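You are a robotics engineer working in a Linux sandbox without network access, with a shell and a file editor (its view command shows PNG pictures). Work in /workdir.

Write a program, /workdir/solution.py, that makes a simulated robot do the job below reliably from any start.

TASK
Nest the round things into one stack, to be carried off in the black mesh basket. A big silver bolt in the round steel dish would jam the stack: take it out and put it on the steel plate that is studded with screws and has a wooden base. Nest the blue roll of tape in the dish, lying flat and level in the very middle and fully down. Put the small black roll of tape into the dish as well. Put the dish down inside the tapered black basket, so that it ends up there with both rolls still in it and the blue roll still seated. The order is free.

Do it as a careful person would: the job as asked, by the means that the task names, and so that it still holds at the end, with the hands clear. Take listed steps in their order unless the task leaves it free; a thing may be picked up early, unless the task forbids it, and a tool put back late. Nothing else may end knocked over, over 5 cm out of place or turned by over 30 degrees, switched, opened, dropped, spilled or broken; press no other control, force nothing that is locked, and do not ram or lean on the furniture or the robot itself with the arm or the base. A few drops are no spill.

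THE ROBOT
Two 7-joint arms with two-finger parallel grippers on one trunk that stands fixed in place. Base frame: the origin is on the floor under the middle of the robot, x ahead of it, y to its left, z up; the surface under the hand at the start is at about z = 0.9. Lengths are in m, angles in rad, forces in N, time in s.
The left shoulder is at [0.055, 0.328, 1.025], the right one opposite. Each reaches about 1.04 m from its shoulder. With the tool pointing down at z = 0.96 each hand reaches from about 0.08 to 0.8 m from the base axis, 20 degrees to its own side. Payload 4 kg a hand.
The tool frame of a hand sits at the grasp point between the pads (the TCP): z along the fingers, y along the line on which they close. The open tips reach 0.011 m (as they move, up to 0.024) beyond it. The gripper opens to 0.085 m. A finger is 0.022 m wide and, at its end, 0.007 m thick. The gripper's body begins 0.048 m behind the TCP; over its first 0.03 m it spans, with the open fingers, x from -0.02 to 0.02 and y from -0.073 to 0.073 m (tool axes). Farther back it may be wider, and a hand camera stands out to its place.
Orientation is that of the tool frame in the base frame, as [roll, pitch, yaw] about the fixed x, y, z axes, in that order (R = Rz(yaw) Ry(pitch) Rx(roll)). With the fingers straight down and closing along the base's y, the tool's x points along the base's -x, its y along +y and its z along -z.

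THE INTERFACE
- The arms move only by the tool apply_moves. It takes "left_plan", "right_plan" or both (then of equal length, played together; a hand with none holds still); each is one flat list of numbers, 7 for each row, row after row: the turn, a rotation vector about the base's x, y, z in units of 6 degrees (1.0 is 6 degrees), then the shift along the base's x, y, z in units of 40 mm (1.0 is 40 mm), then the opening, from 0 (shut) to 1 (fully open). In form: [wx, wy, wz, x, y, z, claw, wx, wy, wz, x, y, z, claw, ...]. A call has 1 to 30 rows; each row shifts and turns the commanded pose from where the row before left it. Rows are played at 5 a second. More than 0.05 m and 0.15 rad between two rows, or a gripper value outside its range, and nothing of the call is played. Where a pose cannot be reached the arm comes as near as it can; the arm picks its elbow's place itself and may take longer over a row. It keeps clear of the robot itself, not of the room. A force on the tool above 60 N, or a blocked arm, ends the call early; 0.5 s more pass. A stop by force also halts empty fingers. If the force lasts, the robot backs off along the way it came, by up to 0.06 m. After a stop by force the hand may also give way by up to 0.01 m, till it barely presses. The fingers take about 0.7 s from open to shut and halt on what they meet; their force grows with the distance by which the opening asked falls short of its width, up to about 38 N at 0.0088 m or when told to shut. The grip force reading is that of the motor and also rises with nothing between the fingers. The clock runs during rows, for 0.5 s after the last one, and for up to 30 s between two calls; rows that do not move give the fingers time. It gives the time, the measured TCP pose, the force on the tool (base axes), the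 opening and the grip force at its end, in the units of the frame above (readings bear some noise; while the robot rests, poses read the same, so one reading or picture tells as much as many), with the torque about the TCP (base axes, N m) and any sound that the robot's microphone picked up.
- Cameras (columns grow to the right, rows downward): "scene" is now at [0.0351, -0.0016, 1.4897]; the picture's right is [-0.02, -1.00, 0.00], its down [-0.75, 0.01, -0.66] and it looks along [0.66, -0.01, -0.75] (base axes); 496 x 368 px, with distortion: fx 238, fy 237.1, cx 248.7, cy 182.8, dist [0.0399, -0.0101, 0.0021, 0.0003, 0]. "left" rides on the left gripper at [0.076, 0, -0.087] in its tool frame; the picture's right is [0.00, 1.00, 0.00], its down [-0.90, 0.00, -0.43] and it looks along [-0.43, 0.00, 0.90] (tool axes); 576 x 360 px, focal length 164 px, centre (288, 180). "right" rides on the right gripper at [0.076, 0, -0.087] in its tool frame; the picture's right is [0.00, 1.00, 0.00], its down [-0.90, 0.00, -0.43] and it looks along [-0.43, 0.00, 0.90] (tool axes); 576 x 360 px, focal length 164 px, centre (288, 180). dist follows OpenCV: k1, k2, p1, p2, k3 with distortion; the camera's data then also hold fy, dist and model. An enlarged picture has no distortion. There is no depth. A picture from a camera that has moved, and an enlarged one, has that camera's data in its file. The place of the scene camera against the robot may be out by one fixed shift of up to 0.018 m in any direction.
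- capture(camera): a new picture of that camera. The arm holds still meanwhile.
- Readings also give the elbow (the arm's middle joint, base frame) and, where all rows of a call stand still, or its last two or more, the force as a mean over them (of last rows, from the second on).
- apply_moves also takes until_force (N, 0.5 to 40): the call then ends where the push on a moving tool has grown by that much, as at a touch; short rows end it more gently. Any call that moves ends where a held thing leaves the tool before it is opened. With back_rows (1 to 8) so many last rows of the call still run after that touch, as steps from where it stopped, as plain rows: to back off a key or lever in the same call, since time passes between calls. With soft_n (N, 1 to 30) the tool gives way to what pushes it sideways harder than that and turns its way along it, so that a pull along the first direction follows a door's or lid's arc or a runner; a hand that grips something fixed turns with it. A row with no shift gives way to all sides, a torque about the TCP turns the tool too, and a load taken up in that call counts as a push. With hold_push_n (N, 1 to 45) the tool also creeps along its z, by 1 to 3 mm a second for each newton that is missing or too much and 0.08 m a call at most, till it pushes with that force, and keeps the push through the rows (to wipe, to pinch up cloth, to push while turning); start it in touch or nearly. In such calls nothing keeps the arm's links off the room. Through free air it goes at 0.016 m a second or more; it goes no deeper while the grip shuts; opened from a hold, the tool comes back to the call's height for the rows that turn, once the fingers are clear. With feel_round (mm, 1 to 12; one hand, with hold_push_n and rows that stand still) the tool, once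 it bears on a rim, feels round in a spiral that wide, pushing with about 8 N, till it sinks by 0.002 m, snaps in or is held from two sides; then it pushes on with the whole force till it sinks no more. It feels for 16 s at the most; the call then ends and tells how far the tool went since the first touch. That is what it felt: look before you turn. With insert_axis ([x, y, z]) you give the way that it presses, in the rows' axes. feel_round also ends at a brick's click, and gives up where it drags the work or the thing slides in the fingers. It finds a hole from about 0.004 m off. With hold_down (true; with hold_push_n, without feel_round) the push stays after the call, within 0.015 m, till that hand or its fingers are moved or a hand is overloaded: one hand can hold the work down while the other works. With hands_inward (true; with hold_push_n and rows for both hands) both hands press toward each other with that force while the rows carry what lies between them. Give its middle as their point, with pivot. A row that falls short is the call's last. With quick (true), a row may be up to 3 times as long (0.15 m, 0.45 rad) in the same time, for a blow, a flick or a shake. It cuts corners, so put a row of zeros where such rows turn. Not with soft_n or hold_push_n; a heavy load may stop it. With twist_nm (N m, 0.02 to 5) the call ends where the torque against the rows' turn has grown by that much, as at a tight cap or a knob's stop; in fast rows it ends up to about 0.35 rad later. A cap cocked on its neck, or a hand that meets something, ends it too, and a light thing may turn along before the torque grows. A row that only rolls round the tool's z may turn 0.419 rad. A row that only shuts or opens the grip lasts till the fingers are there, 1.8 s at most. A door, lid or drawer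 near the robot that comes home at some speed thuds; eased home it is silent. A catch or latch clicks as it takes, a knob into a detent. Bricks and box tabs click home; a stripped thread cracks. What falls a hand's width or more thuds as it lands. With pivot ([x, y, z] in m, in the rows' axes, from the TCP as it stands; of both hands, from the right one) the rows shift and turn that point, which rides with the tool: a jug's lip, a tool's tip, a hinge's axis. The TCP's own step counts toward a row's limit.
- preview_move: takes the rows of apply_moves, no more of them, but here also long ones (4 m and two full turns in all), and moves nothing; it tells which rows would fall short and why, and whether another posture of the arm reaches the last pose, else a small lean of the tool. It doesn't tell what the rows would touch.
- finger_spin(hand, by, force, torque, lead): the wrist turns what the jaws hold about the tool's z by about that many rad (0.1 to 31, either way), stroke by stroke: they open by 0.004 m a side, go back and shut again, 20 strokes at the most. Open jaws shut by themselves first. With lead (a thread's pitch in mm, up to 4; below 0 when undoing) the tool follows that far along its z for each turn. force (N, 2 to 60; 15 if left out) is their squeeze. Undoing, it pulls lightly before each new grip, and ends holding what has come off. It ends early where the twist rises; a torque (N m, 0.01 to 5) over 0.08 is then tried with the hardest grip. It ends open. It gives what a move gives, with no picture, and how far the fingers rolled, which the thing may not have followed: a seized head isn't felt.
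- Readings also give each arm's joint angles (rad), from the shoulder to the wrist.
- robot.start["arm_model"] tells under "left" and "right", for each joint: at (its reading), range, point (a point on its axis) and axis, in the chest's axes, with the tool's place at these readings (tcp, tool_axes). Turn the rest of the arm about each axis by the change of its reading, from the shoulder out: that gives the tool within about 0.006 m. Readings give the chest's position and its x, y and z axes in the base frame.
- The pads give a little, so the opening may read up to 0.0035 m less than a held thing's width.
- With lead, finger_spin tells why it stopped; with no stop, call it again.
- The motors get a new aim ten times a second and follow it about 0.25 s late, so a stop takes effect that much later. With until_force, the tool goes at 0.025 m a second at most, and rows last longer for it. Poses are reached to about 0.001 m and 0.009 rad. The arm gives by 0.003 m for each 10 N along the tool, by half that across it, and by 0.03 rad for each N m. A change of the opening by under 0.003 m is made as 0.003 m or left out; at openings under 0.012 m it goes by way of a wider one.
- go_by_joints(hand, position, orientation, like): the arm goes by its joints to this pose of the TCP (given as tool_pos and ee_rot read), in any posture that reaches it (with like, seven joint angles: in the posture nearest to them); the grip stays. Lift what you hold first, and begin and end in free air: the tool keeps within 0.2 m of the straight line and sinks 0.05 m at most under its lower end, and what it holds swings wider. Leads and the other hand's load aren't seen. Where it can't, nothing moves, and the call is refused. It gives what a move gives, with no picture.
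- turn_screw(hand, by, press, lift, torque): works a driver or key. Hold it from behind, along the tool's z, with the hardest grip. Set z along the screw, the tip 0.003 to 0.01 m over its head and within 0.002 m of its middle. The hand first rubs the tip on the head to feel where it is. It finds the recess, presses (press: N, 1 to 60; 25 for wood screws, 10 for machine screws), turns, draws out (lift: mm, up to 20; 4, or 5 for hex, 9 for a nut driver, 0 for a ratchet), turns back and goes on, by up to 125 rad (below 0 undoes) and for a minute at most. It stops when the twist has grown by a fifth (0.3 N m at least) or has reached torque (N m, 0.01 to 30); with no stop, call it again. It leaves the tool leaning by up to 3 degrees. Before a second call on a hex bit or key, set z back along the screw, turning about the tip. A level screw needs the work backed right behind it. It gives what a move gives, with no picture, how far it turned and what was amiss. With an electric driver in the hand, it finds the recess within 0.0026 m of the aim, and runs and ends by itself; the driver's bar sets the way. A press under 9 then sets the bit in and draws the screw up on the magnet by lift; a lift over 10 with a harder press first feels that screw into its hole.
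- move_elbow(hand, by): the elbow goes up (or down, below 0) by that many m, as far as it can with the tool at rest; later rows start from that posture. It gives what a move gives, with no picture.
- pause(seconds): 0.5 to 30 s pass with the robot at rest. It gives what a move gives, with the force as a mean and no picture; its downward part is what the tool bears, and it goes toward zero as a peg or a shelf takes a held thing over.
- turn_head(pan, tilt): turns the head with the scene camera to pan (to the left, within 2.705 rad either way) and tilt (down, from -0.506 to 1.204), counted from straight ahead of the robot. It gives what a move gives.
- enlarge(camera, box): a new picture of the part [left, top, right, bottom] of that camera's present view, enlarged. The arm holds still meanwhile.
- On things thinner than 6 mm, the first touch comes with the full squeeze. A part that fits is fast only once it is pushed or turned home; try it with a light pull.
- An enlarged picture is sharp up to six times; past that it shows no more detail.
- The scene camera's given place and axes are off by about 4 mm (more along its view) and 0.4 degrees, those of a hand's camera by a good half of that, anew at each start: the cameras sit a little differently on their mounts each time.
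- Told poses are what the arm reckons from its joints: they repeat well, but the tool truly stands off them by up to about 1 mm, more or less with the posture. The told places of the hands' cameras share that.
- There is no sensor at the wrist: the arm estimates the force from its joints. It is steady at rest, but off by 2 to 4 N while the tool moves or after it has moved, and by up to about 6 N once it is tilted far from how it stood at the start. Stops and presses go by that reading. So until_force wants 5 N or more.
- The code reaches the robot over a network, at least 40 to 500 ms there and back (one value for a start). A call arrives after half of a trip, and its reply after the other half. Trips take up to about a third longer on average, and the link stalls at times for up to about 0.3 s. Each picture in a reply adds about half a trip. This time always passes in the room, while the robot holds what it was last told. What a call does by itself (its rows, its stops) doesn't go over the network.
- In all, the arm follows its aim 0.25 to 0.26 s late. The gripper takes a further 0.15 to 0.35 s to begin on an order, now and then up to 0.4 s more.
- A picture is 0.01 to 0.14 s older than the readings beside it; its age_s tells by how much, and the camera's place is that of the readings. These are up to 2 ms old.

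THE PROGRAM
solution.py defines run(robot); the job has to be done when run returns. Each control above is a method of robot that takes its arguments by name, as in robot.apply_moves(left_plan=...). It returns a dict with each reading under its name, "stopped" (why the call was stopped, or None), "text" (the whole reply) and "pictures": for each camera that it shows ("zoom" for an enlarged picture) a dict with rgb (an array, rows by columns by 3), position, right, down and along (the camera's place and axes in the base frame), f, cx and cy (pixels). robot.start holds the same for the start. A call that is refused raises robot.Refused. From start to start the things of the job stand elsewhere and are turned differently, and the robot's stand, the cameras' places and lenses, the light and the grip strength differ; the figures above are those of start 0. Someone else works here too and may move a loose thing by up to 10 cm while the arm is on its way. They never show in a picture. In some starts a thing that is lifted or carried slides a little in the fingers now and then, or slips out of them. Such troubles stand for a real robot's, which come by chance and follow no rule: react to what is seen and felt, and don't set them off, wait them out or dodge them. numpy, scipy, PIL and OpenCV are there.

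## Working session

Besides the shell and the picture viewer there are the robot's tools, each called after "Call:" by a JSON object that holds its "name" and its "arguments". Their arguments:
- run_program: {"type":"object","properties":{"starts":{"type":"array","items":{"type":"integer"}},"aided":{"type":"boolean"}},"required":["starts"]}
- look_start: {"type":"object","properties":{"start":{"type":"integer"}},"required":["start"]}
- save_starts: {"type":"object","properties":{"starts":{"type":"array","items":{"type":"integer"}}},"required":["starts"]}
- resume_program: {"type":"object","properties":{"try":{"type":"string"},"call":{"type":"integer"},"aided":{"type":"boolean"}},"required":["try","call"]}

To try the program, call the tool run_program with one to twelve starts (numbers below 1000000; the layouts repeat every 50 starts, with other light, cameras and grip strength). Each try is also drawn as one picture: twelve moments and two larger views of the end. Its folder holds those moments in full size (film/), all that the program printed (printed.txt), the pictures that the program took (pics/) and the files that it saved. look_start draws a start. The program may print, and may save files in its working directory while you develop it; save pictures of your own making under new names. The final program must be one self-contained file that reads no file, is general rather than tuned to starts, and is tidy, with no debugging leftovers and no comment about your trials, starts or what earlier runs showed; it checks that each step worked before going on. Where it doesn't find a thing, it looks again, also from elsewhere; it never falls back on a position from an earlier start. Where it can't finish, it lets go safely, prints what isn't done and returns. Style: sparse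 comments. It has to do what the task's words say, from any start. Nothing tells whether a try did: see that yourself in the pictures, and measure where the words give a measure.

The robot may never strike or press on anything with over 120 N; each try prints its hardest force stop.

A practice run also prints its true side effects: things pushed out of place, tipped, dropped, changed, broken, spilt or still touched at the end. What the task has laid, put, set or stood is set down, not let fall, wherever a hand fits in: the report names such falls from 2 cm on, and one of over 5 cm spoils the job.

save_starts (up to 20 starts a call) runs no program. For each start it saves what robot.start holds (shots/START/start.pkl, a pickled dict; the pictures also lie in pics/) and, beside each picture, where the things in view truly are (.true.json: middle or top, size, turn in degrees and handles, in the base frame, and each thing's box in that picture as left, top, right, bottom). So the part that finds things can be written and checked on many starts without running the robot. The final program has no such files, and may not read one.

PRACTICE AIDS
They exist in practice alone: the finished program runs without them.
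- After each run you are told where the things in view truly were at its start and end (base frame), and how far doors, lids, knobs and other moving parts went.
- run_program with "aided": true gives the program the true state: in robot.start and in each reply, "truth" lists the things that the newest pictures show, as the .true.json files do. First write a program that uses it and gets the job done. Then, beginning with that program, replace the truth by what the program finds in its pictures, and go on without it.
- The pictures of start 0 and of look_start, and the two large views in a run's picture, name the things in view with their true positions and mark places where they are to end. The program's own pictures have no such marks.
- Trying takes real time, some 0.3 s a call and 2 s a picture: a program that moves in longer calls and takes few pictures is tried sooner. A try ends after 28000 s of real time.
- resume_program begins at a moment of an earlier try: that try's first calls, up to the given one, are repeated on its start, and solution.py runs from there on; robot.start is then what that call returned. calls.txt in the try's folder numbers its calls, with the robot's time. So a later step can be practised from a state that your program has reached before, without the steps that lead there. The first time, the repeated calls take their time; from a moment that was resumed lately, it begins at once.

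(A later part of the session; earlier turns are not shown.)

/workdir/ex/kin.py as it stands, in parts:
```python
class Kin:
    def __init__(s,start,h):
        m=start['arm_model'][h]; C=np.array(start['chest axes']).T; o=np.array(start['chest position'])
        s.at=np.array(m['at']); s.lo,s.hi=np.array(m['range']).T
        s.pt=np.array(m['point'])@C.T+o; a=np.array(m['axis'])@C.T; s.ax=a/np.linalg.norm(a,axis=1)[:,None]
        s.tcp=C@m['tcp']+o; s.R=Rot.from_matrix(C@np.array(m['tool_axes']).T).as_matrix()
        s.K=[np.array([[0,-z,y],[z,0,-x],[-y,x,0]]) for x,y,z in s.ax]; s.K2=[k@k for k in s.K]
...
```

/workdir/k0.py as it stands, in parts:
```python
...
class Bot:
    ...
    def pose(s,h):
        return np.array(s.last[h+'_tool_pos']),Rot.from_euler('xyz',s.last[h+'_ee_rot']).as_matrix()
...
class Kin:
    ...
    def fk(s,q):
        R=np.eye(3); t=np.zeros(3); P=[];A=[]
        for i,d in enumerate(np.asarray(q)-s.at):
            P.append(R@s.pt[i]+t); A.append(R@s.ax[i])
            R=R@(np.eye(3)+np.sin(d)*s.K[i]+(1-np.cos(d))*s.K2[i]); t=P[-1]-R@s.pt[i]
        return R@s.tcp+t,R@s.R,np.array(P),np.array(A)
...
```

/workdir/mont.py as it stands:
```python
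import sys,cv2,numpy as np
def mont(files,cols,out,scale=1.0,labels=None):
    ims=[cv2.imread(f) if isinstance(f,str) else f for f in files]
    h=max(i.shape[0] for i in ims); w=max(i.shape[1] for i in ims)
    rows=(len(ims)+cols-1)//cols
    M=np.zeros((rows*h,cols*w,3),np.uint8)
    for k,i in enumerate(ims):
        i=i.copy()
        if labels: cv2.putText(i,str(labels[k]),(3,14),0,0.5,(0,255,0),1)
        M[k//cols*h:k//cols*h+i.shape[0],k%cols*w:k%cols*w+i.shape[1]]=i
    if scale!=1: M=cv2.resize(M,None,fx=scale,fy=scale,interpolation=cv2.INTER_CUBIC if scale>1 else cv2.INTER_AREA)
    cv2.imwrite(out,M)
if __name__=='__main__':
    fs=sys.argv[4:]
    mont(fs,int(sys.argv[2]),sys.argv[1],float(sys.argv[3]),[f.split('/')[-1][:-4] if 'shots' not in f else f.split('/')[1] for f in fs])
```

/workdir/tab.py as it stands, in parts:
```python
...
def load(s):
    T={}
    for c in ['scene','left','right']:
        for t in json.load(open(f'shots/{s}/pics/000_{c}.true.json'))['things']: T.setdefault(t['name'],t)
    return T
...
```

Call:
{"name": "run_program", "arguments": {"starts": [6], "aided": true}}

```text
start 6: the program ran to its end; ended at 72 s after 39 calls; force stops 0; side effects: none; picture: runs/005_start6/film.png
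truly, at the start (base frame, m): ten millimetre bolt middle [0.63, 0.09, 0.923], turned 90.0 degrees; steel test plate middle [0.272, 0.132, 0.916], turned 176.0 degrees; masking tape middle [0.651, 0.292, 0.912], turned -43.0 degrees; steel parts dish middle [0.63, 0.09, 0.921], turned 90.0 degrees; insulating tape middle [0.816, -0.076, 0.909], turned -106.0 degrees; waste paper basket middle [0.637, -0.283, 1.045], turned -79.0 degrees; gauge spindle middle [0.34, 0.409, 0.937], turned to 0.0 degrees (shut 0.0, open 122.0); red peak hand middle [0.334, 0.402, 0.932], turned to 0.0 degrees (shut 0.0, open 124.0); torque gauge middle [0.34, 0.41, 0.915], turned 90.0 degrees; purple case lid middle [0.333, -0.278, 0.909], turned to 190.6 degrees (shut 0.0, open 191.0); shaft clip middle [0.298, -0.206, 0.925], slid to -0.0 (shut 0.0, open 0.002); extension bar middle [0.273, -0.195, 0.932], turned -90.0 degrees; cross-head screw middle [0.349, 0.155, 0.928], turned 176.0 degrees; back cover screw middle [0.272, -0.502, 0.941], turned 90.0 degrees; ribbed cross-head bit middle [0.38, -0.161, 0.925], turned 90.0 degrees; ribbed cross-head screw middle [0.319, 0.157, 0.928], turned 176.0 degrees
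truly, at the end (base frame, m): ten millimetre bolt middle [0.646, 0.094, 0.923], turned 115.0 degrees; steel test plate middle [0.272, 0.132, 0.916], turned 176.0 degrees; masking tape middle [0.651, 0.292, 0.912], turned -44.0 degrees; steel parts dish middle [0.602, 0.07, 0.921], turned 92.0 degrees; insulating tape middle [0.816, -0.076, 0.909], turned -106.0 degrees; waste paper basket middle [0.637, -0.283, 1.045], turned -79.0 degrees; spare cross-head screw middle [0.418, 0.049, 0.905], turned 115.0 degrees; clear bit cover middle [0.399, -0.071, 0.919], turned to 200.0 degrees (shut 0.0, open 200.0); socket adaptor middle [0.426, -0.117, 0.925], turned 90.0 degrees; hex bit middle [0.426, -0.139, 0.925], turned 90.0 degrees; star bit middle [0.403, -0.128, 0.925], turned 90.0 degrees; hex bit middle [0.426, -0.15, 0.925], turned 90.0 degrees; gauge spindle middle [0.34, 0.409, 0.937], turned to 0.0 degrees (shut 0.0, open 122.0); star bit middle [0.403, -0.139, 0.925], turned 90.0 degrees; flat bit middle [0.38, -0.117, 0.925], turned 90.0 degrees; red peak hand middle [0.334, 0.402, 0.932], turned to 0.0 degrees (shut 0.0, open 124.0)
truly, parts that move: gauge spindle turns from 0 (shut) to 122 (open) degrees: 0 at the start, 0 to 0 on the way, 0 at the end; red peak hand turns from 0 (shut) to 124 (open) degrees: 0 at the start, 0 to 0 on the way, 0 at the end; purple case lid turns from 0 (shut) to 191 (open) degrees: 190.6 at the start, 190.6 to 190.6 on the way, 190.6 at the end; shaft clip slides from 0 (shut) to 2 (open) mm: -0 at the start, -0 to -0 on the way, -0 at the end; ratchet collar turns from -24 (shut) to 24 (open) degrees: -0 at the start, -0 to -0 on the way, -0 at the end; clear bit cover turns from 0 (shut) to 200 (open) degrees: 200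 at the start, 200 to 200 on the way, 200 at the end
-0.813, 1.077, 2.131]
at [('masking t', [0.651, 0.292, 0.912], 0, [0.9, 0.925]), ('steel par', [0.63, 0.09, 0.921], 0, [0.9, 0.942])]
 t 54.6 p [0.5698, 0.0465, 0.948] r [2.824, -0.002, 2.196] F [1.3, 0.4, 1.8] T [0.12, 0.0, -0.39] o 0.0051 18.5 el [0.1889, -0.0552, 1.3161] q [-2.061, -0.794, -2.18, 1.323, -0.817, 1.07, 2.131]
shut [('masking t', [0.651, 0.292, 0.912], 0, [0.9, 0.925]), ('steel par', [0.63, 0.09, 0.921], 0, [0.9, 0.942])]
 t 56.1 p [0.5712, 0.0464, 0.9908] r [2.836, 0.0, 2.201] F [-0.5, 0.6, -3.6] T [-0.27, 0.03, -0.12] o 0.0051 18.8 el [0.189, -0.0629, 1.324] q [-2.072, -0.768, -2.15, 1.22, -0.771, 1.192, 2.079]
lifted [('masking t', [0.651, 0.292, 0.912], 0, [0.9, 0.925]), ('steel par', [0.629, 0.091, 0.96], 4, [0.932, 0.987])]
 t 62.3 p [0.5709, 0.0468, 0.9918] r [2.831, 0.002, 2.21] F [-0.6, 1.2, -3.6] T [-0.32, 0.0, -0.19] o 0.0051 17.5 el [0.1881, -0.0641, 1.3251] q [-2.07, -0.763, -2.152, 1.225, -0.771, 1.185, 2.089]
5s [('masking t', [0.651, 0.292, 0.912], 0, [0.9, 0.925]), ('steel par', [0.629, 0.092, 0.961], 3, [0.934, 0.988])]
 t 63.9 p [0.5475, 0.0301, 0.9908] r [3.14, -0.002, 2.196] F [0.2, 0.7, -2.9] T [-0.21, 0.23, 0.06] o 0.0051 18.3 el [0.245, -0.0551, 1.2851] q [-2.21, -0.892, -2.185, 0.871, -0.693, 1.632, 1.939]
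upright [('masking t', [0.651, 0.292, 0.912], 0, [0.9, 0.925]), ('steel par', [0.596, 0.066, 0.94], 21, [0.883, 0.997])]
STOP stopped in row 4 (right hand): the force on the tool changed by as much as was asked; the commanded pose now lies on the row's line, as far along as the tool got
 t 65.6 p [0.5473, 0.0297, 0.9841] r [3.134, 0.003, 2.195] F [0.2, 0.7, -2.5] T [-0.07, -0.12, 0.09] o 0.0047 18.6 el [0.241, -0.052, 1.2849] q [-2.196, -0.894, -2.178, 0.901, -0.695, 1.604, 1.95]
touch [('masking t', [0.651, 0.292, 0.912], 0, [0.9, 0.925]), ('steel par', [0.596, 0.067, 0.934], 20, [0.88, 0.988])]
 t 68.1 p [0.5473, 0.0289, 0.9501] r [3.13, 0.005, 2.199] F [-4.9, -1.8, 4.8] T [-0.03, -0.65, -0.19] o 0.0101 19.5 el [0.238, -0.043, 1.277] q [-2.171, -0.916, -2.176, 0.988, -0.712, 1.517, 1.986]
pressed [('masking t', [0.651, 0.292, 0.912], 0, [0.9, 0.925]), ('steel par', [0.603, 0.071, 0.922], 1, [0.899, 0.945])]
 t 71.3 p [0.5476, 0.0289, 0.953] r [3.11, 0.005, 2.199] F [0.4, 1.3, 0.1] T [-0.1, -0.06, 0.07] o 0.0199 0.0 el [0.2329, -0.0439, 1.281] q [-2.161, -0.902, -2.169, 1.014, -0.716, 1.492, 1.997]
open [('masking t', [0.651, 0.292, 0.912], 0, [0.9, 0.925]), ('steel par', [0.602, 0.07, 0.921], 0, [0.9, 0.942])]
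```

```bash
cd /workdir; R=runs/005_start6; head -22 $R/printed.txt | cut -c1-170; python3 mont.py v/a.png 4 .9 $(ls $R/pics/*.png | grep -v 000_)
```

```text
 t 4.3 p [0.6507, 0.2934, 0.9999] r [3.142, -0.003, -3.142] F [0.3, -0.1, 0.3] T [0.11, 0.04, 0.08] o 0.0352 0.0 el [0.3631, 0.174, 1.2718] q [-2.707, -0.93, -1.941, 0.91
 t 5.7 p [0.6512, 0.2902, 0.9308] r [-3.14, 0.002, 3.14] F [0.9, -1.9, -0.1] T [0.36, 0.26, 0.23] o 0.0352 0.0 el [0.3689, 0.1512, 1.2469] q [-2.655, -0.998, -1.937, 1.07
0.048 t 7.6 p [0.6512, 0.2904, 0.9309] r [-3.142, 0.002, 3.14] F [0.9, -1.5, 0.0] T [0.35, 0.26, 0.24] o 0.0481 0.1 el [0.369, 0.1511, 1.248] q [-2.655, -0.998, -1.937, 1
0.052 t 9.5 p [0.6512, 0.2904, 0.9308] r [-3.142, 0.002, 3.14] F [0.9, -1.8, -0.5] T [0.32, 0.27, 0.25] o 0.0507 0.0 el [0.369, 0.1511, 1.248] q [-2.655, -0.998, -1.937, 
0.056 t 11.3 p [0.6513, 0.2904, 0.9304] r [-3.142, 0.002, 3.14] F [0.9, -1.6, -1.1] T [0.28, 0.27, 0.26] o 0.0557 0.1 el [0.3691, 0.1499, 1.2472] q [-2.655, -1.0, -1.937,
0.062 t 13.2 p [0.6513, 0.2903, 0.9309] r [-3.142, 0.002, 3.14] F [0.8, -1.6, -0.1] T [0.34, 0.24, 0.22] o 0.064 0.1 el [0.369, 0.1511, 1.2481] q [-2.655, -0.998, -1.937,
0.07 t 15.0 p [0.6513, 0.2904, 0.9306] r [-3.142, 0.002, 3.14] F [0.8, -1.6, -0.1] T [0.32, 0.25, 0.25] o 0.0728 0.0 el [0.369, 0.1501, 1.247] q [-2.655, -1.0, -1.937, 1.
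 [('masking t', [0.651, 0.29, 0.918], 0, [0.905, 0.931]), ('steel par', [0.63, 0.09, 0.921], 0, [0.9, 0.942])]
 t 16.9 p [0.6511, 0.2924, 1.0011] r [-3.142, 0.002, 3.14] F [0.3, 0.1, -2.6] T [-0.12, 0.05, 0.01] o 0.0728 0.0 el [0.363, 0.1719, 1.2711] q [-2.702, -0.932, -1.925, 0.9
lifted [('masking t', [0.651, 0.292, 0.988], 0, [0.975, 1.001]), ('steel par', [0.63, 0.09, 0.921], 0, [0.9, 0.942])]
 t 23.0 p [0.651, 0.2922, 1.0007] r [-3.142, 0.002, 3.14] F [0.3, 0.1, -2.6] T [-0.11, 0.04, 0.03] o 0.0728 0.2 el [0.363, 0.1719, 1.2711] q [-2.702, -0.932, -1.925, 0.91
5s [('masking t', [0.651, 0.292, 0.988], 0, [0.975, 1.001]), ('steel par', [0.63, 0.09, 0.921], 0, [0.9, 0.942])]
 t 24.7 p [0.6505, 0.2914, 0.9313] r [-3.14, -0.002, -3.136] F [1.5, -1.5, -2.2] T [0.14, 0.38, 0.03] o 0.0728 0.1 el [0.369, 0.1519, 1.249] q [-2.66, -0.995, -1.948, 1.0
down [('masking t', [0.651, 0.292, 0.912], 0, [0.9, 0.925]), ('steel par', [0.63, 0.09, 0.921], 0, [0.9, 0.942])]
ik [-2.0278 -0.6722 -2.1339  1.2648 -0.7032  1.2092  2.0609] 0.00013036825372398966
 t 50.6 p [0.549, 0.0307, 1.0276] r [2.828, -0.003, 2.196] F [-0.9, 0.1, 1.0] T [-0.16, -0.17, -0.07] o 0.0256 0.2 el [0.164, -0.0831, 1.3501] q [-2.026, -0.677, -2.122, 
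 t 52.3 p [0.5695, 0.0468, 0.947] r [2.829, 0.0, 2.201] F [-0.4, 0.4, 1.7] T [0.01, 0.0, -0.15] o 0.0256 0.0 el [0.19, -0.0538, 1.3151] q [-2.063, -0.798, -2.182, 1.318, 
at [('masking t', [0.651, 0.292, 0.912], 0, [0.9, 0.925]), ('steel par', [0.63, 0.09, 0.921], 0, [0.9, 0.942])]
 t 54.6 p [0.5698, 0.0465, 0.948] r [2.824, -0.002, 2.196] F [1.3, 0.4, 1.8] T [0.12, 0.0, -0.39] o 0.0051 18.5 el [0.1889, -0.0552, 1.3161] q [-2.061, -0.794, -2.18, 1.3
shut [('masking t', [0.651, 0.292, 0.912], 0, [0.9, 0.925]), ('steel par', [0.63, 0.09, 0.921], 0, [0.9, 0.942])]
 t 56.1 p [0.5712, 0.0464, 0.9908] r [2.836, 0.0, 2.201] F [-0.5, 0.6, -3.6] T [-0.27, 0.03, -0.12] o 0.0051 18.8 el [0.189, -0.0629, 1.324] q [-2.072, -0.768, -2.15, 1.2
lifted [('masking t', [0.651, 0.292, 0.912], 0, [0.9, 0.925]), ('steel par', [0.629, 0.091, 0.96], 4, [0.932, 0.987])]
```

View /workdir/v/a.png

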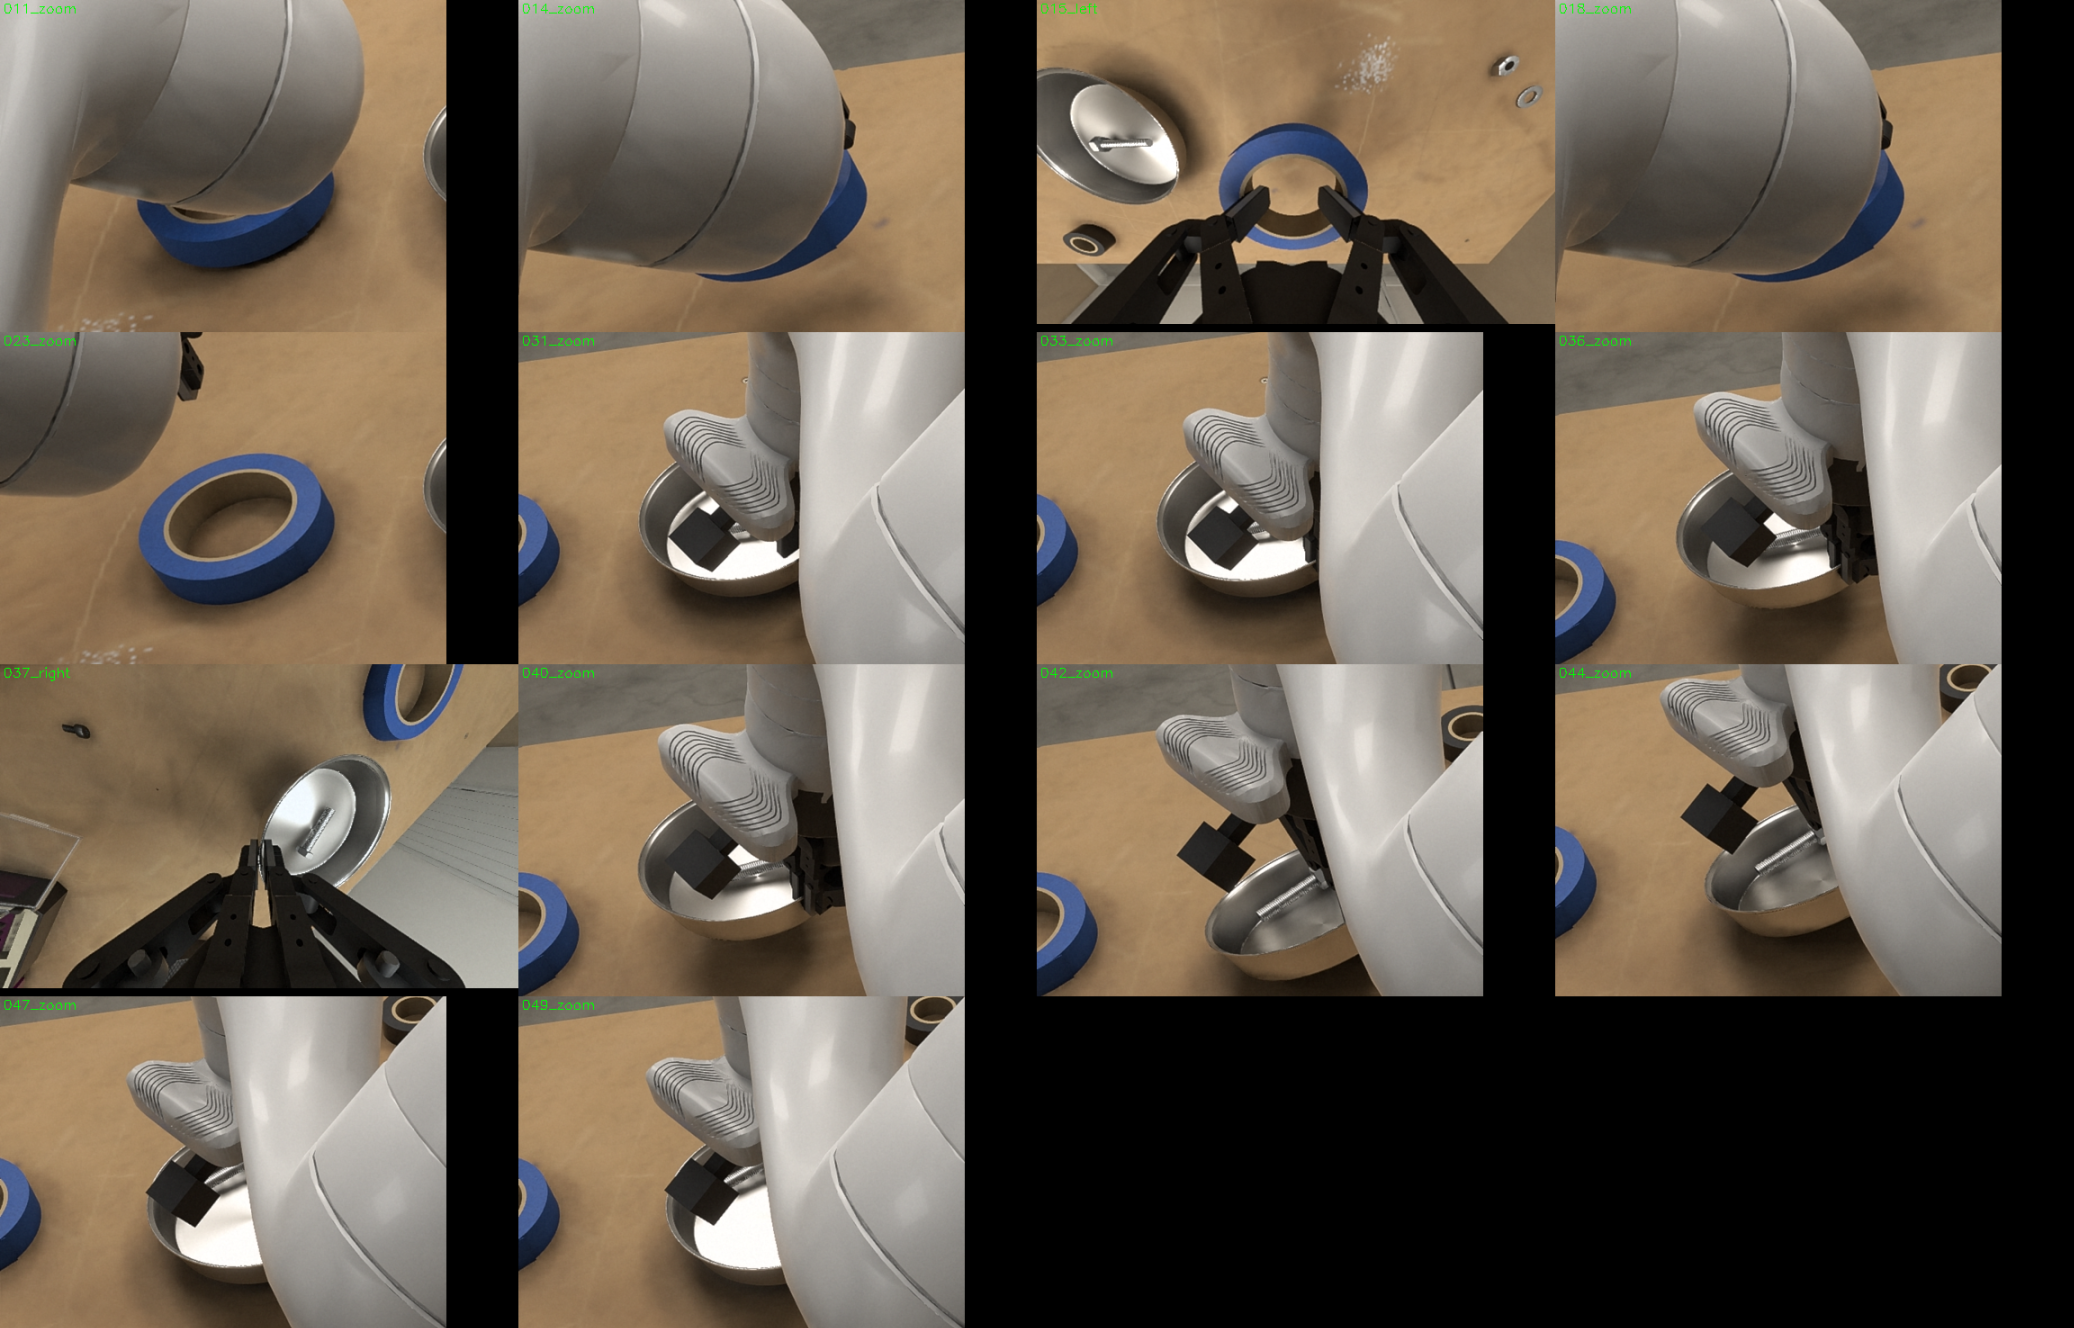

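```bash
cd /workdir; python3 - <<'E'
from k0 import *
import re
def track(K,q,p,Q,W=np.ones(7)):
    t,R,_,_=K.fk(q); w=Rot.from_matrix(Q@R.T).as_rotvec(); q=np.array(q,float)
    for s in np.linspace(0,1,30)[1:]:
        pp=t+(p-t)*s; QQ=Rot.from_rotvec(w*s).as_matrix()@R
        for k in range(3):
            a,B,P,A=K.fk(q); e=np.r_[pp-a,Rot.from_matrix(QQ@B.T).as_rotvec()]
            J=np.vstack([np.cross(A,a-P).T,A.T]); q+=W*(J.T@np.linalg.solve((J*W)@J.T+1e-6*np.eye(6),e))
    return q
st=pickle.load(open('shots/6/start.pkl','rb'))
L=[l for l in open('runs/005_start6/printed.txt') if ' q [' in l]
def parse(l):
    g=lambda k:np.array(eval(re.search(' '+k+r' (\[.*?\])',l).group(1))); return g('p'),Rot.from_euler('xyz',g('r')).as_matrix(),g('q')
D=[parse(l) for l in L]
K=Kin(st,'left'); q=st['left_joint angles']
for i in(0,1,7): print(track(K,q,*D[i][:2]),D[i][2]); q=D[i][2]
K=Kin(st,'right'); q=D[10][2]
for i in(11,13,15,17): print(track(K,q,*D[i][:2]),D[i][2]); q=D[i][2]
E
sed -n 20,30p runs/005_start6/calls.txt
```

```text
[-2.7076 -0.9288 -1.9435  0.9153 -0.8513  1.7079 -2.7345] [-2.707 -0.93  -1.941  0.915 -0.853  1.709 -2.735]
[-2.6587 -0.9919 -1.9564  1.0734 -0.8901  1.5541 -2.6711] [-2.655 -0.998 -1.937  1.073 -0.904  1.562 -2.665]
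[-2.6998 -0.9331 -1.9211  0.9178 -0.8676  1.7119 -2.7281] [-2.702 -0.932 -1.925  0.918 -0.866  1.71  -2.73 ]
[-2.0656 -0.794  -2.1906  1.3185 -0.8063  1.072   2.1282] [-2.063 -0.798 -2.182  1.318 -0.813  1.077  2.131]
[-2.0733 -0.7651 -2.1557  1.2209 -0.7676  1.1883  2.0772] [-2.072 -0.768 -2.15   1.22  -0.771  1.192  2.079]
[-2.2112 -0.8909 -2.1905  0.8704 -0.6895  1.6301  1.9388] [-2.21  -0.892 -2.185  0.871 -0.693  1.632  1.939]
[-2.1737 -0.9134 -2.185   0.9889 -0.7046  1.513   1.9837] [-2.171 -0.916 -2.176  0.988 -0.712  1.517  1.986]
20 32.7 s apply_moves
21 35.2 s apply_moves
22 50.6 s go_by_joints
23 52.3 s apply_moves
24 52.5 s enlarge
25 54.6 s apply_moves
26 54.8 s enlarge
27 56.1 s apply_moves
28 56.3 s enlarge
29 56.5 s capture
30 62.3 s pause
```

```bash
cd /workdir; mkdir -p src; cat > src/a_base.py <<'E'
"""Bolt onto the test plate, dish into the basket, then both rolls into the dish."""
from collections import namedtuple

import cv2
import numpy as np
from scipy.optimize import least_squares
from scipy.spatial.transform import Rotation

TABLE = 0.9
UP = np.array([0.0, 0.0, 1.0])
FULL_OPEN = 0.085
WRIST_TO_TCP = 0.3095
MAX_STRETCH = 0.722

Round = namedtuple("Round", "radius bore height")
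SHAPES = {
    "blue": Round(0.055, 0.038, 0.025),
    "black": Round(0.031, 0.0175, 0.019),
    "dish": Round(0.075, 0.063, 0.042),
}
DISH_FLOOR = 0.014
DISH_FLARE = np.radians(18)
BASKET_FOOT, BASKET_MOUTH, BASKET_TOP = 0.104, 0.126, TABLE + 0.29
BASKET_FLOOR = TABLE + 0.003
PLATE_TOP = TABLE + 0.03


class Trouble(Exception):
    """A step did not work; it may be tried again."""


# ---------------------------------------------------------------- geometry

def unit(v):
    v = np.asarray(v, float)
    return v / np.linalg.norm(v)


def heading(angle):
    return np.array([np.cos(angle), np.sin(angle), 0.0])


def bearing(v):
    return np.arctan2(v[1], v[0])


def at_height(p, z):
    return np.array([p[0], p[1], z])


def apart(a, b):
    return np.hypot(a[0] - b[0], a[1] - b[1])


def turn(vector):
    return Rotation.from_rotvec(vector).as_matrix()


def turn_between(a, b):
    return Rotation.from_matrix(b @ np.swapaxes(a, -1, -2)).as_rotvec()


def tool_axes(azimuth, tilt=0.0, spin=0.0):
    """Fingers down, swung out by tilt toward azimuth; with no spin the camera is on top."""
    out = heading(azimuth)
    side = np.cross(out, UP)
    return turn(side * tilt) @ np.column_stack([out, side, -UP]) @ turn(UP * spin)


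def circle(centre, radius, count):
    a = np.arange(count) * 2 * np.pi / count
    return np.asarray(centre) + radius * np.column_stack([np.cos(a), np.sin(a), 0 * a])


def tip_reach(opening):
    """How far the finger tips stand beyond the TCP."""
    return np.sqrt(0.0575 ** 2 - (opening / 2 - 0.0055) ** 2) - 0.033


E
cat > src/b_plan.py <<'E'
# ---------------------------------------------------------------- arm model and clearance

def hand_balls(opening):
    """The hand as balls (x, y, z, radius) in the tool frame: fingers, and the rest."""
    half, tip, part = opening / 2, tip_reach(opening), opening / FULL_OPEN
    pivot = np.array([half + 0.024, tip - 0.047])
    knuckle = np.array([0.054 + 0.006 * part, -0.06 - 0.022 * part])
    fingers = [(0.0, half + 0.006, tip - 0.018, 0.01), (0.0, half + 0.008, tip - 0.036, 0.012)]
    body = [(0.0, 0.02, -0.07, 0.022), (-0.045, 0.014, -0.087, 0.011), (-0.045, 0.014, -0.108, 0.011),
            (0.055, 0.032, -0.148, 0.015)]
    for x in (-1, 1):
        fingers.append((0.007 * x, half + 0.0035, tip - 0.004, 0.004))
        body += [(0.007 * x, *pivot, 0.008), (0.011 * x, *knuckle, 0.008),
                 (0.01 * x, *(pivot + knuckle) / 2, 0.008)]
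    middle = [(0.08, 0.0, -0.094, 0.021), (0.06, 0.0, -0.148, 0.018), (0.0, 0.0, -0.27, 0.05),
              (0.0, 0.0, -WRIST_TO_TCP, 0.058)]
    middle += [(0.0, 0.0, -z, 0.039) for z in (0.115, 0.145, 0.175, 0.205, 0.235)]
    mirror = [1, -1, 1, 1]
    fingers, body = np.array(fingers), np.array(body)
    return np.vstack([fingers, fingers * mirror]), np.vstack([body, body * mirror, middle])


def load_balls(name, foot, position, axes):
    """A round thing that stands level at foot, as balls in the frame of a tool pose."""
    shape = SHAPES[name]
    top = circle(foot + UP * (shape.height - 0.004), shape.radius - 0.004, 20)
    if name == "dish":
        bottom = circle(foot + UP * (DISH_FLOOR + 0.001), shape.bore - 0.002, 20)
    else:
        bottom = circle(foot + UP * 0.004, shape.radius - 0.004, 20)
    points = (np.vstack([top, bottom]) - position) @ axes
    return np.column_stack([points, np.full(len(points), 0.004)])


def place_balls(balls, position, axes):
    return position[..., None, :] + balls[:, :3] @ np.swapaxes(axes, -1, -2)


def basket_gap(points, radii, basket):
    r = np.hypot(points[..., 0] - basket[0], points[..., 1] - basket[1]) - BASKET_FOOT
    z = points[..., 2] - TABLE
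    dr, dz = BASKET_MOUTH - BASKET_FOOT, BASKET_TOP - TABLE
    s = np.clip((r * dr + z * dz) / (dr * dr + dz * dz), 0, 1)
    return (np.hypot(r - s * dr, z - s * dz) - radii).min(-1) - 0.003


def low_gap(points, radii, discs):
    """Clearance from the table and from low things, given as (centre, radius, top)."""
    gap = points[..., 2] - TABLE
    for centre, radius, top in discs:
        r = np.hypot(points[..., 0] - centre[0], points[..., 1] - centre[1]) - radius
        gap = np.minimum(gap, np.hypot(np.maximum(r, 0), np.maximum(points[..., 2] - top, 0)))
    return (gap - radii).min(-1)


class Chain:
    """Kinematics of one arm, for many joint vectors at once."""

    def __init__(self, start, side):
        model = start["arm_model"][side]
        chest, origin = np.array(start["chest axes"]).T, np.array(start["chest position"])
        self.zero = np.array(model["at"])
        self.low, self.high = np.array(model["range"]).T
        self.points = np.array(model["point"]) @ chest.T + origin
        self.axes = np.array([unit(chest @ a) for a in model["axis"]])
        self.cross = np.array([np.cross(np.eye(3), a) for a in self.axes])
        self.tcp = chest @ model["tcp"] + origin
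        self.tool = Rotation.from_matrix(chest @ np.array(model["tool_axes"]).T).as_matrix()
        self.shoulder = self.points[1]

    def forward(self, q):
        rot, shift = np.broadcast_to(np.eye(3), (len(q), 3, 3)), 0.0
        points, axes = [], []
        for point, axis, k, d in zip(self.points, self.axes, self.cross, (q - self.zero).T[..., None, None]):
            points.append(rot @ point + shift)
            axes.append(rot @ axis)
            rot = rot @ (np.eye(3) + np.sin(d) * k + (1 - np.cos(d)) * (k @ k))
            shift = points[-1] - rot @ point
        return rot @ self.tcp + shift, rot @ self.tool, np.stack(points, 1), np.stack(axes, 1)

    def follow(self, q, position, axes, rounds=2):
        """Least joint motion to the given poses, which is how the arm itself moves."""
        for _ in range(rounds):
            tcp, tool, points, spins = self.forward(q)
            error = np.hstack([position - tcp, turn_between(tool, axes)])
            jt = np.concatenate([np.cross(spins, tcp[:, None] - points), spins], 2)
            gram = np.swapaxes(jt, 1, 2) @ jt + 2e-5 * np.eye(6)
            step = (jt @ np.linalg.solve(gram, error[..., None]))[..., 0]
            q = q + step * (0.4 / np.maximum(0.4, abs(step).max(1)))[:, None]
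        return q

    def stretch(self, position, axes):
        return np.linalg.norm(position - WRIST_TO_TCP * axes[..., 2] - self.shoulder, axis=-1)

    def rehearse(self, q, routes, basket, balls, steps=12):
        """Plays routes (equally long lists of poses) in the model.

        Gives for each the clearance from the basket (-1 where the arm can't follow) and the last joints.
        """
        q = np.tile(q, (len(routes), 1))
        gap = np.ones(len(routes))
        start, start_axes = self.forward(q)[:2]
        shares = np.array([0.15, 0.3, 0.45, 0.6, 0.8, 1.0])[:, None]
        radii = np.r_[balls[:, 3], [0.047] * 5, 0.065]
        for leg in zip(*routes):
            goal, goal_axes = np.array([p for p, _ in leg]), np.array([a for _, a in leg])
            swing = turn_between(start_axes, goal_axes)
            for s in np.arange(1, steps + 1) / steps:
                position, axes = start + s * (goal - start), turn(s * swing) @ start_axes
                before, q = q, self.follow(q, position, axes)
                tcp, _, joints, _ = self.forward(q)
                forearm = joints[:, None, 5] + shares * (joints[:, None, 3] - joints[:, None, 5])
                points = np.concatenate([place_balls(balls, position, axes), forearm], 1)
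                if basket is not None:
                    gap = np.minimum(gap, basket_gap(points, radii, basket))
                stuck = ((q < self.low + 0.06) | (q > self.high - 0.06)).any(1)
                stuck |= (np.linalg.norm(tcp - position, axis=1) > 0.002) | (abs(q - before).max(1) > 0.6)
                stuck |= (self.stretch(position, axes) > MAX_STRETCH + 0.008) | (forearm[:, :, 2].min(1) < TABLE + 0.12)
                gap[stuck] = -1
            start, start_axes = goal, goal_axes
        return gap, q


Grasp = namedtuple("Grasp", "position axes opening width cost")


def roll_grasps(name, foot):
    """Pinches across the whole roll or on its wall, the tool swung out about the closing line."""
    shape = SHAPES[name]
    wall, middle = shape.radius - shape.bore, (shape.radius + shape.bore) / 2
    if name == "black":
        ways = [(0.0, FULL_OPEN, 2 * shape.radius, 0.0), (middle + 0.003, 0.028, wall, 0.6),
                (-middle - 0.003, 0.028, wall, 0.6)]
    else:
        ways = [(middle, 0.04, wall, 0.0), (-middle, 0.04, wall, 0.0)]
    for azimuth in np.radians(np.arange(-120, 121, 7.5)):
        for tilt in np.radians(np.arange(10, 66, 4)):
            axes = tool_axes(azimuth, tilt)
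            for offset, opening, width, cost in ways:
                tip = foot + axes[:, 1] * offset + UP * (0.004 + 0.011 * np.sin(tilt))
                along = tip_reach(width) - 0.3 * shape.height * np.sin(tilt)
                position = at_height(tip - axes[:, 2] * along, tip[2] + tip_reach(width) * np.cos(tilt))
                yield Grasp(position, axes, opening, width, cost + tilt)


def dish_grasps(foot, pitches=(0.0,)):
    """Pinches on the rim with the pads along the flared wall; tool y points into or out of the dish."""
    shape = SHAPES["dish"]
    for azimuth in np.radians(np.arange(0, 360, 7.5)):
        rim = foot - heading(azimuth) * (shape.radius - 0.0025) + UP * shape.height
        for spin in (-np.pi / 2, np.pi / 2):
            square = tool_axes(azimuth, DISH_FLARE, spin)
            for pitch in pitches:
                axes = square @ turn([0, pitch, 0])
                depth = 0.019 - 0.011 * abs(np.sin(pitch))
                position = rim + square[:, 2] * depth - axes[:, 2] * tip_reach(0.005)
                yield Grasp(position, axes, 0.028, 0.005, 2 * abs(pitch))


def approach(position, axes):
    """The poses before a grasp or a set-down: a stand-off to look from, and just above it."""
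    over = position + UP * 0.03
    return [(over - axes[:, 2] * 0.05 + UP * 0.015, axes), (over, axes), (position, axes)]


def detours(start, goal, count):
    """Via poses between two poses, the direct way first."""
    rng = np.random.default_rng(count)
    half = turn(turn_between(start[1], goal[1]) / 2) @ start[1]
    middle = at_height((start[0] + goal[0]) / 2, max(start[0][2], goal[0][2]))
    vias = [(middle, half), (goal[0] - goal[1][:, 2] * 0.12 + UP * 0.05, goal[1])]
    while len(vias) < count:
        spot = (middle + goal[0]) / 2 + rng.uniform([-0.25, -0.25, 0.0], [0.1, 0.25, 0.25])
        vias.append((spot, (half, goal[1])[len(vias) % 2]))
    return vias[:count]


def best_route(chain, q, endings, costs, basket, balls, need, tries=6):
    """The best way from joints q through one of the endings (lists of poses): index, poses, gap."""
    start = tuple(v[0] for v in chain.forward(q[None])[:2])
    index, routes, prices = [], [], []
    for i, (ending, cost) in enumerate(zip(endings, costs)):
        for via in detours(start, ending[0], tries):
            index.append(i)
            routes.append([via] + ending)
            prices.append(cost + np.linalg.norm(via[0] - start[0]) + np.linalg.norm(via[0] - ending[0][0]))
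    if not routes:
        return None
    gap, last = chain.rehearse(q, routes, basket, balls)
    merit = 30 * np.minimum(gap, 0.04) - np.array(prices) - 0.1 * abs(last[:, 6])
    merit[gap < need] = -np.inf
    best = int(np.argmax(merit))
    return (index[best], routes[best], gap[best]) if np.isfinite(merit[best]) else None


def plan_grasp(chain, q, grasps, basket, discs, need=0.008):
    """The best of the grasps that this arm can get to: grasp, poses, price."""
    rated = []
    for opening in {g.opening for g in grasps}:
        group = [g for g in grasps if g.opening == opening]
        position, axes = np.array([g.position for g in group]), np.array([g.axes for g in group])
        fingers, body = hand_balls(opening)
        tips, points = place_balls(fingers, position, axes), place_balls(body, position, axes)
        room = np.minimum(basket_gap(points, body[:, 3], basket), low_gap(points, body[:, 3], discs))
        room = np.minimum(room, basket_gap(tips, fingers[:, 3], basket))
        room = np.minimum(room, low_gap(tips + UP * 0.012, fingers[:, 3], discs) + 0.012)
        stretch = np.maximum(chain.stretch(position, axes), chain.stretch(position + UP * 0.03, axes))
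        offset = position - chain.shoulder
        skew = 1 - (offset[:, :2] * axes[:, :2, 2]).sum(1) / np.hypot(*offset[:, :2].T)
        price = np.array([g.cost for g in group]) - 30 * np.minimum(room, 0.03) + 0.5 * skew
        price += 15 * np.maximum(stretch - 0.7, 0)
        rated += [(p, g) for p, g, ok in zip(price, group, (room > need) & (stretch < MAX_STRETCH)) if ok]
    rated.sort(key=lambda item: item[0])
    for first, last, tries in ((0, 12, 4), (0, 40, 14), (40, 120, 10)):
        batch = rated[first:last]
        if not batch:
            break
        balls = np.vstack(hand_balls(batch[0][1].opening))
        found = best_route(chain, q, [approach(g.position, g.axes) for _, g in batch], [p for p, _ in batch],
                           basket, balls, need, tries)
        if found:
            price, grasp = batch[found[0]]
            return grasp, found[1], price - 30 * min(found[2], 0.03)
    return None


def home_pose(chain):
    out = np.sign(chain.shoulder[1]) * np.radians(35)
    return at_height(chain.shoulder + heading(out) * 0.3, TABLE + 0.25), tool_axes(out, np.radians(10))


def home_joints(chain):
    return chain.follow(np.array([[0.0, 0.1, 0.0, 1.7, 0.0, 1.2, 0.0]]), *(v[None] for v in home_pose(chain)), 30)[0]


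E
cat src/a_base.py src/b_plan.py > k1.py; python3 - <<'E'
from k1 import *
import pickle
np.set_printoptions(precision=3,suppress=True,linewidth=160)
st=pickle.load(open('shots/0/start.pkl','rb'))
for h in('left','right'):
    C=Chain(st,h)
    for q in([0,.3,0,1.6,0,1.2,0],[.5,.3,0,1.6,0,1.2,0]):
        t,R,P,A=C.forward(np.array([q],float)); print(h,t,R[0].T.ravel(),P[0,3])
    print(home_joints(C))
E
```

```text
left [[0.495 0.329 1.016]] [ 0.999 -0.     0.042 -0.    -1.    -0.     0.042  0.    -0.999] [0.184 0.335 1.427]
left [[0.441 0.121 1.016]] [ 0.877 -0.479  0.042 -0.48  -0.878 -0.     0.036 -0.02  -0.999] [0.172 0.275 1.427]
[-0.237 -0.193  0.293  1.704  0.07   1.448 -0.083]
right [[ 0.495 -0.329  1.016]] [ 0.999 -0.     0.042 -0.    -1.    -0.     0.042 -0.    -0.999] [ 0.184 -0.335  1.427]
right [[ 0.441 -0.12   1.016]] [ 0.877  0.479  0.042  0.479 -0.878 -0.     0.037  0.02  -0.999] [ 0.172 -0.275  1.427]
[-0.238 -0.193  0.293  1.704  0.07   1.449 -0.082]
```

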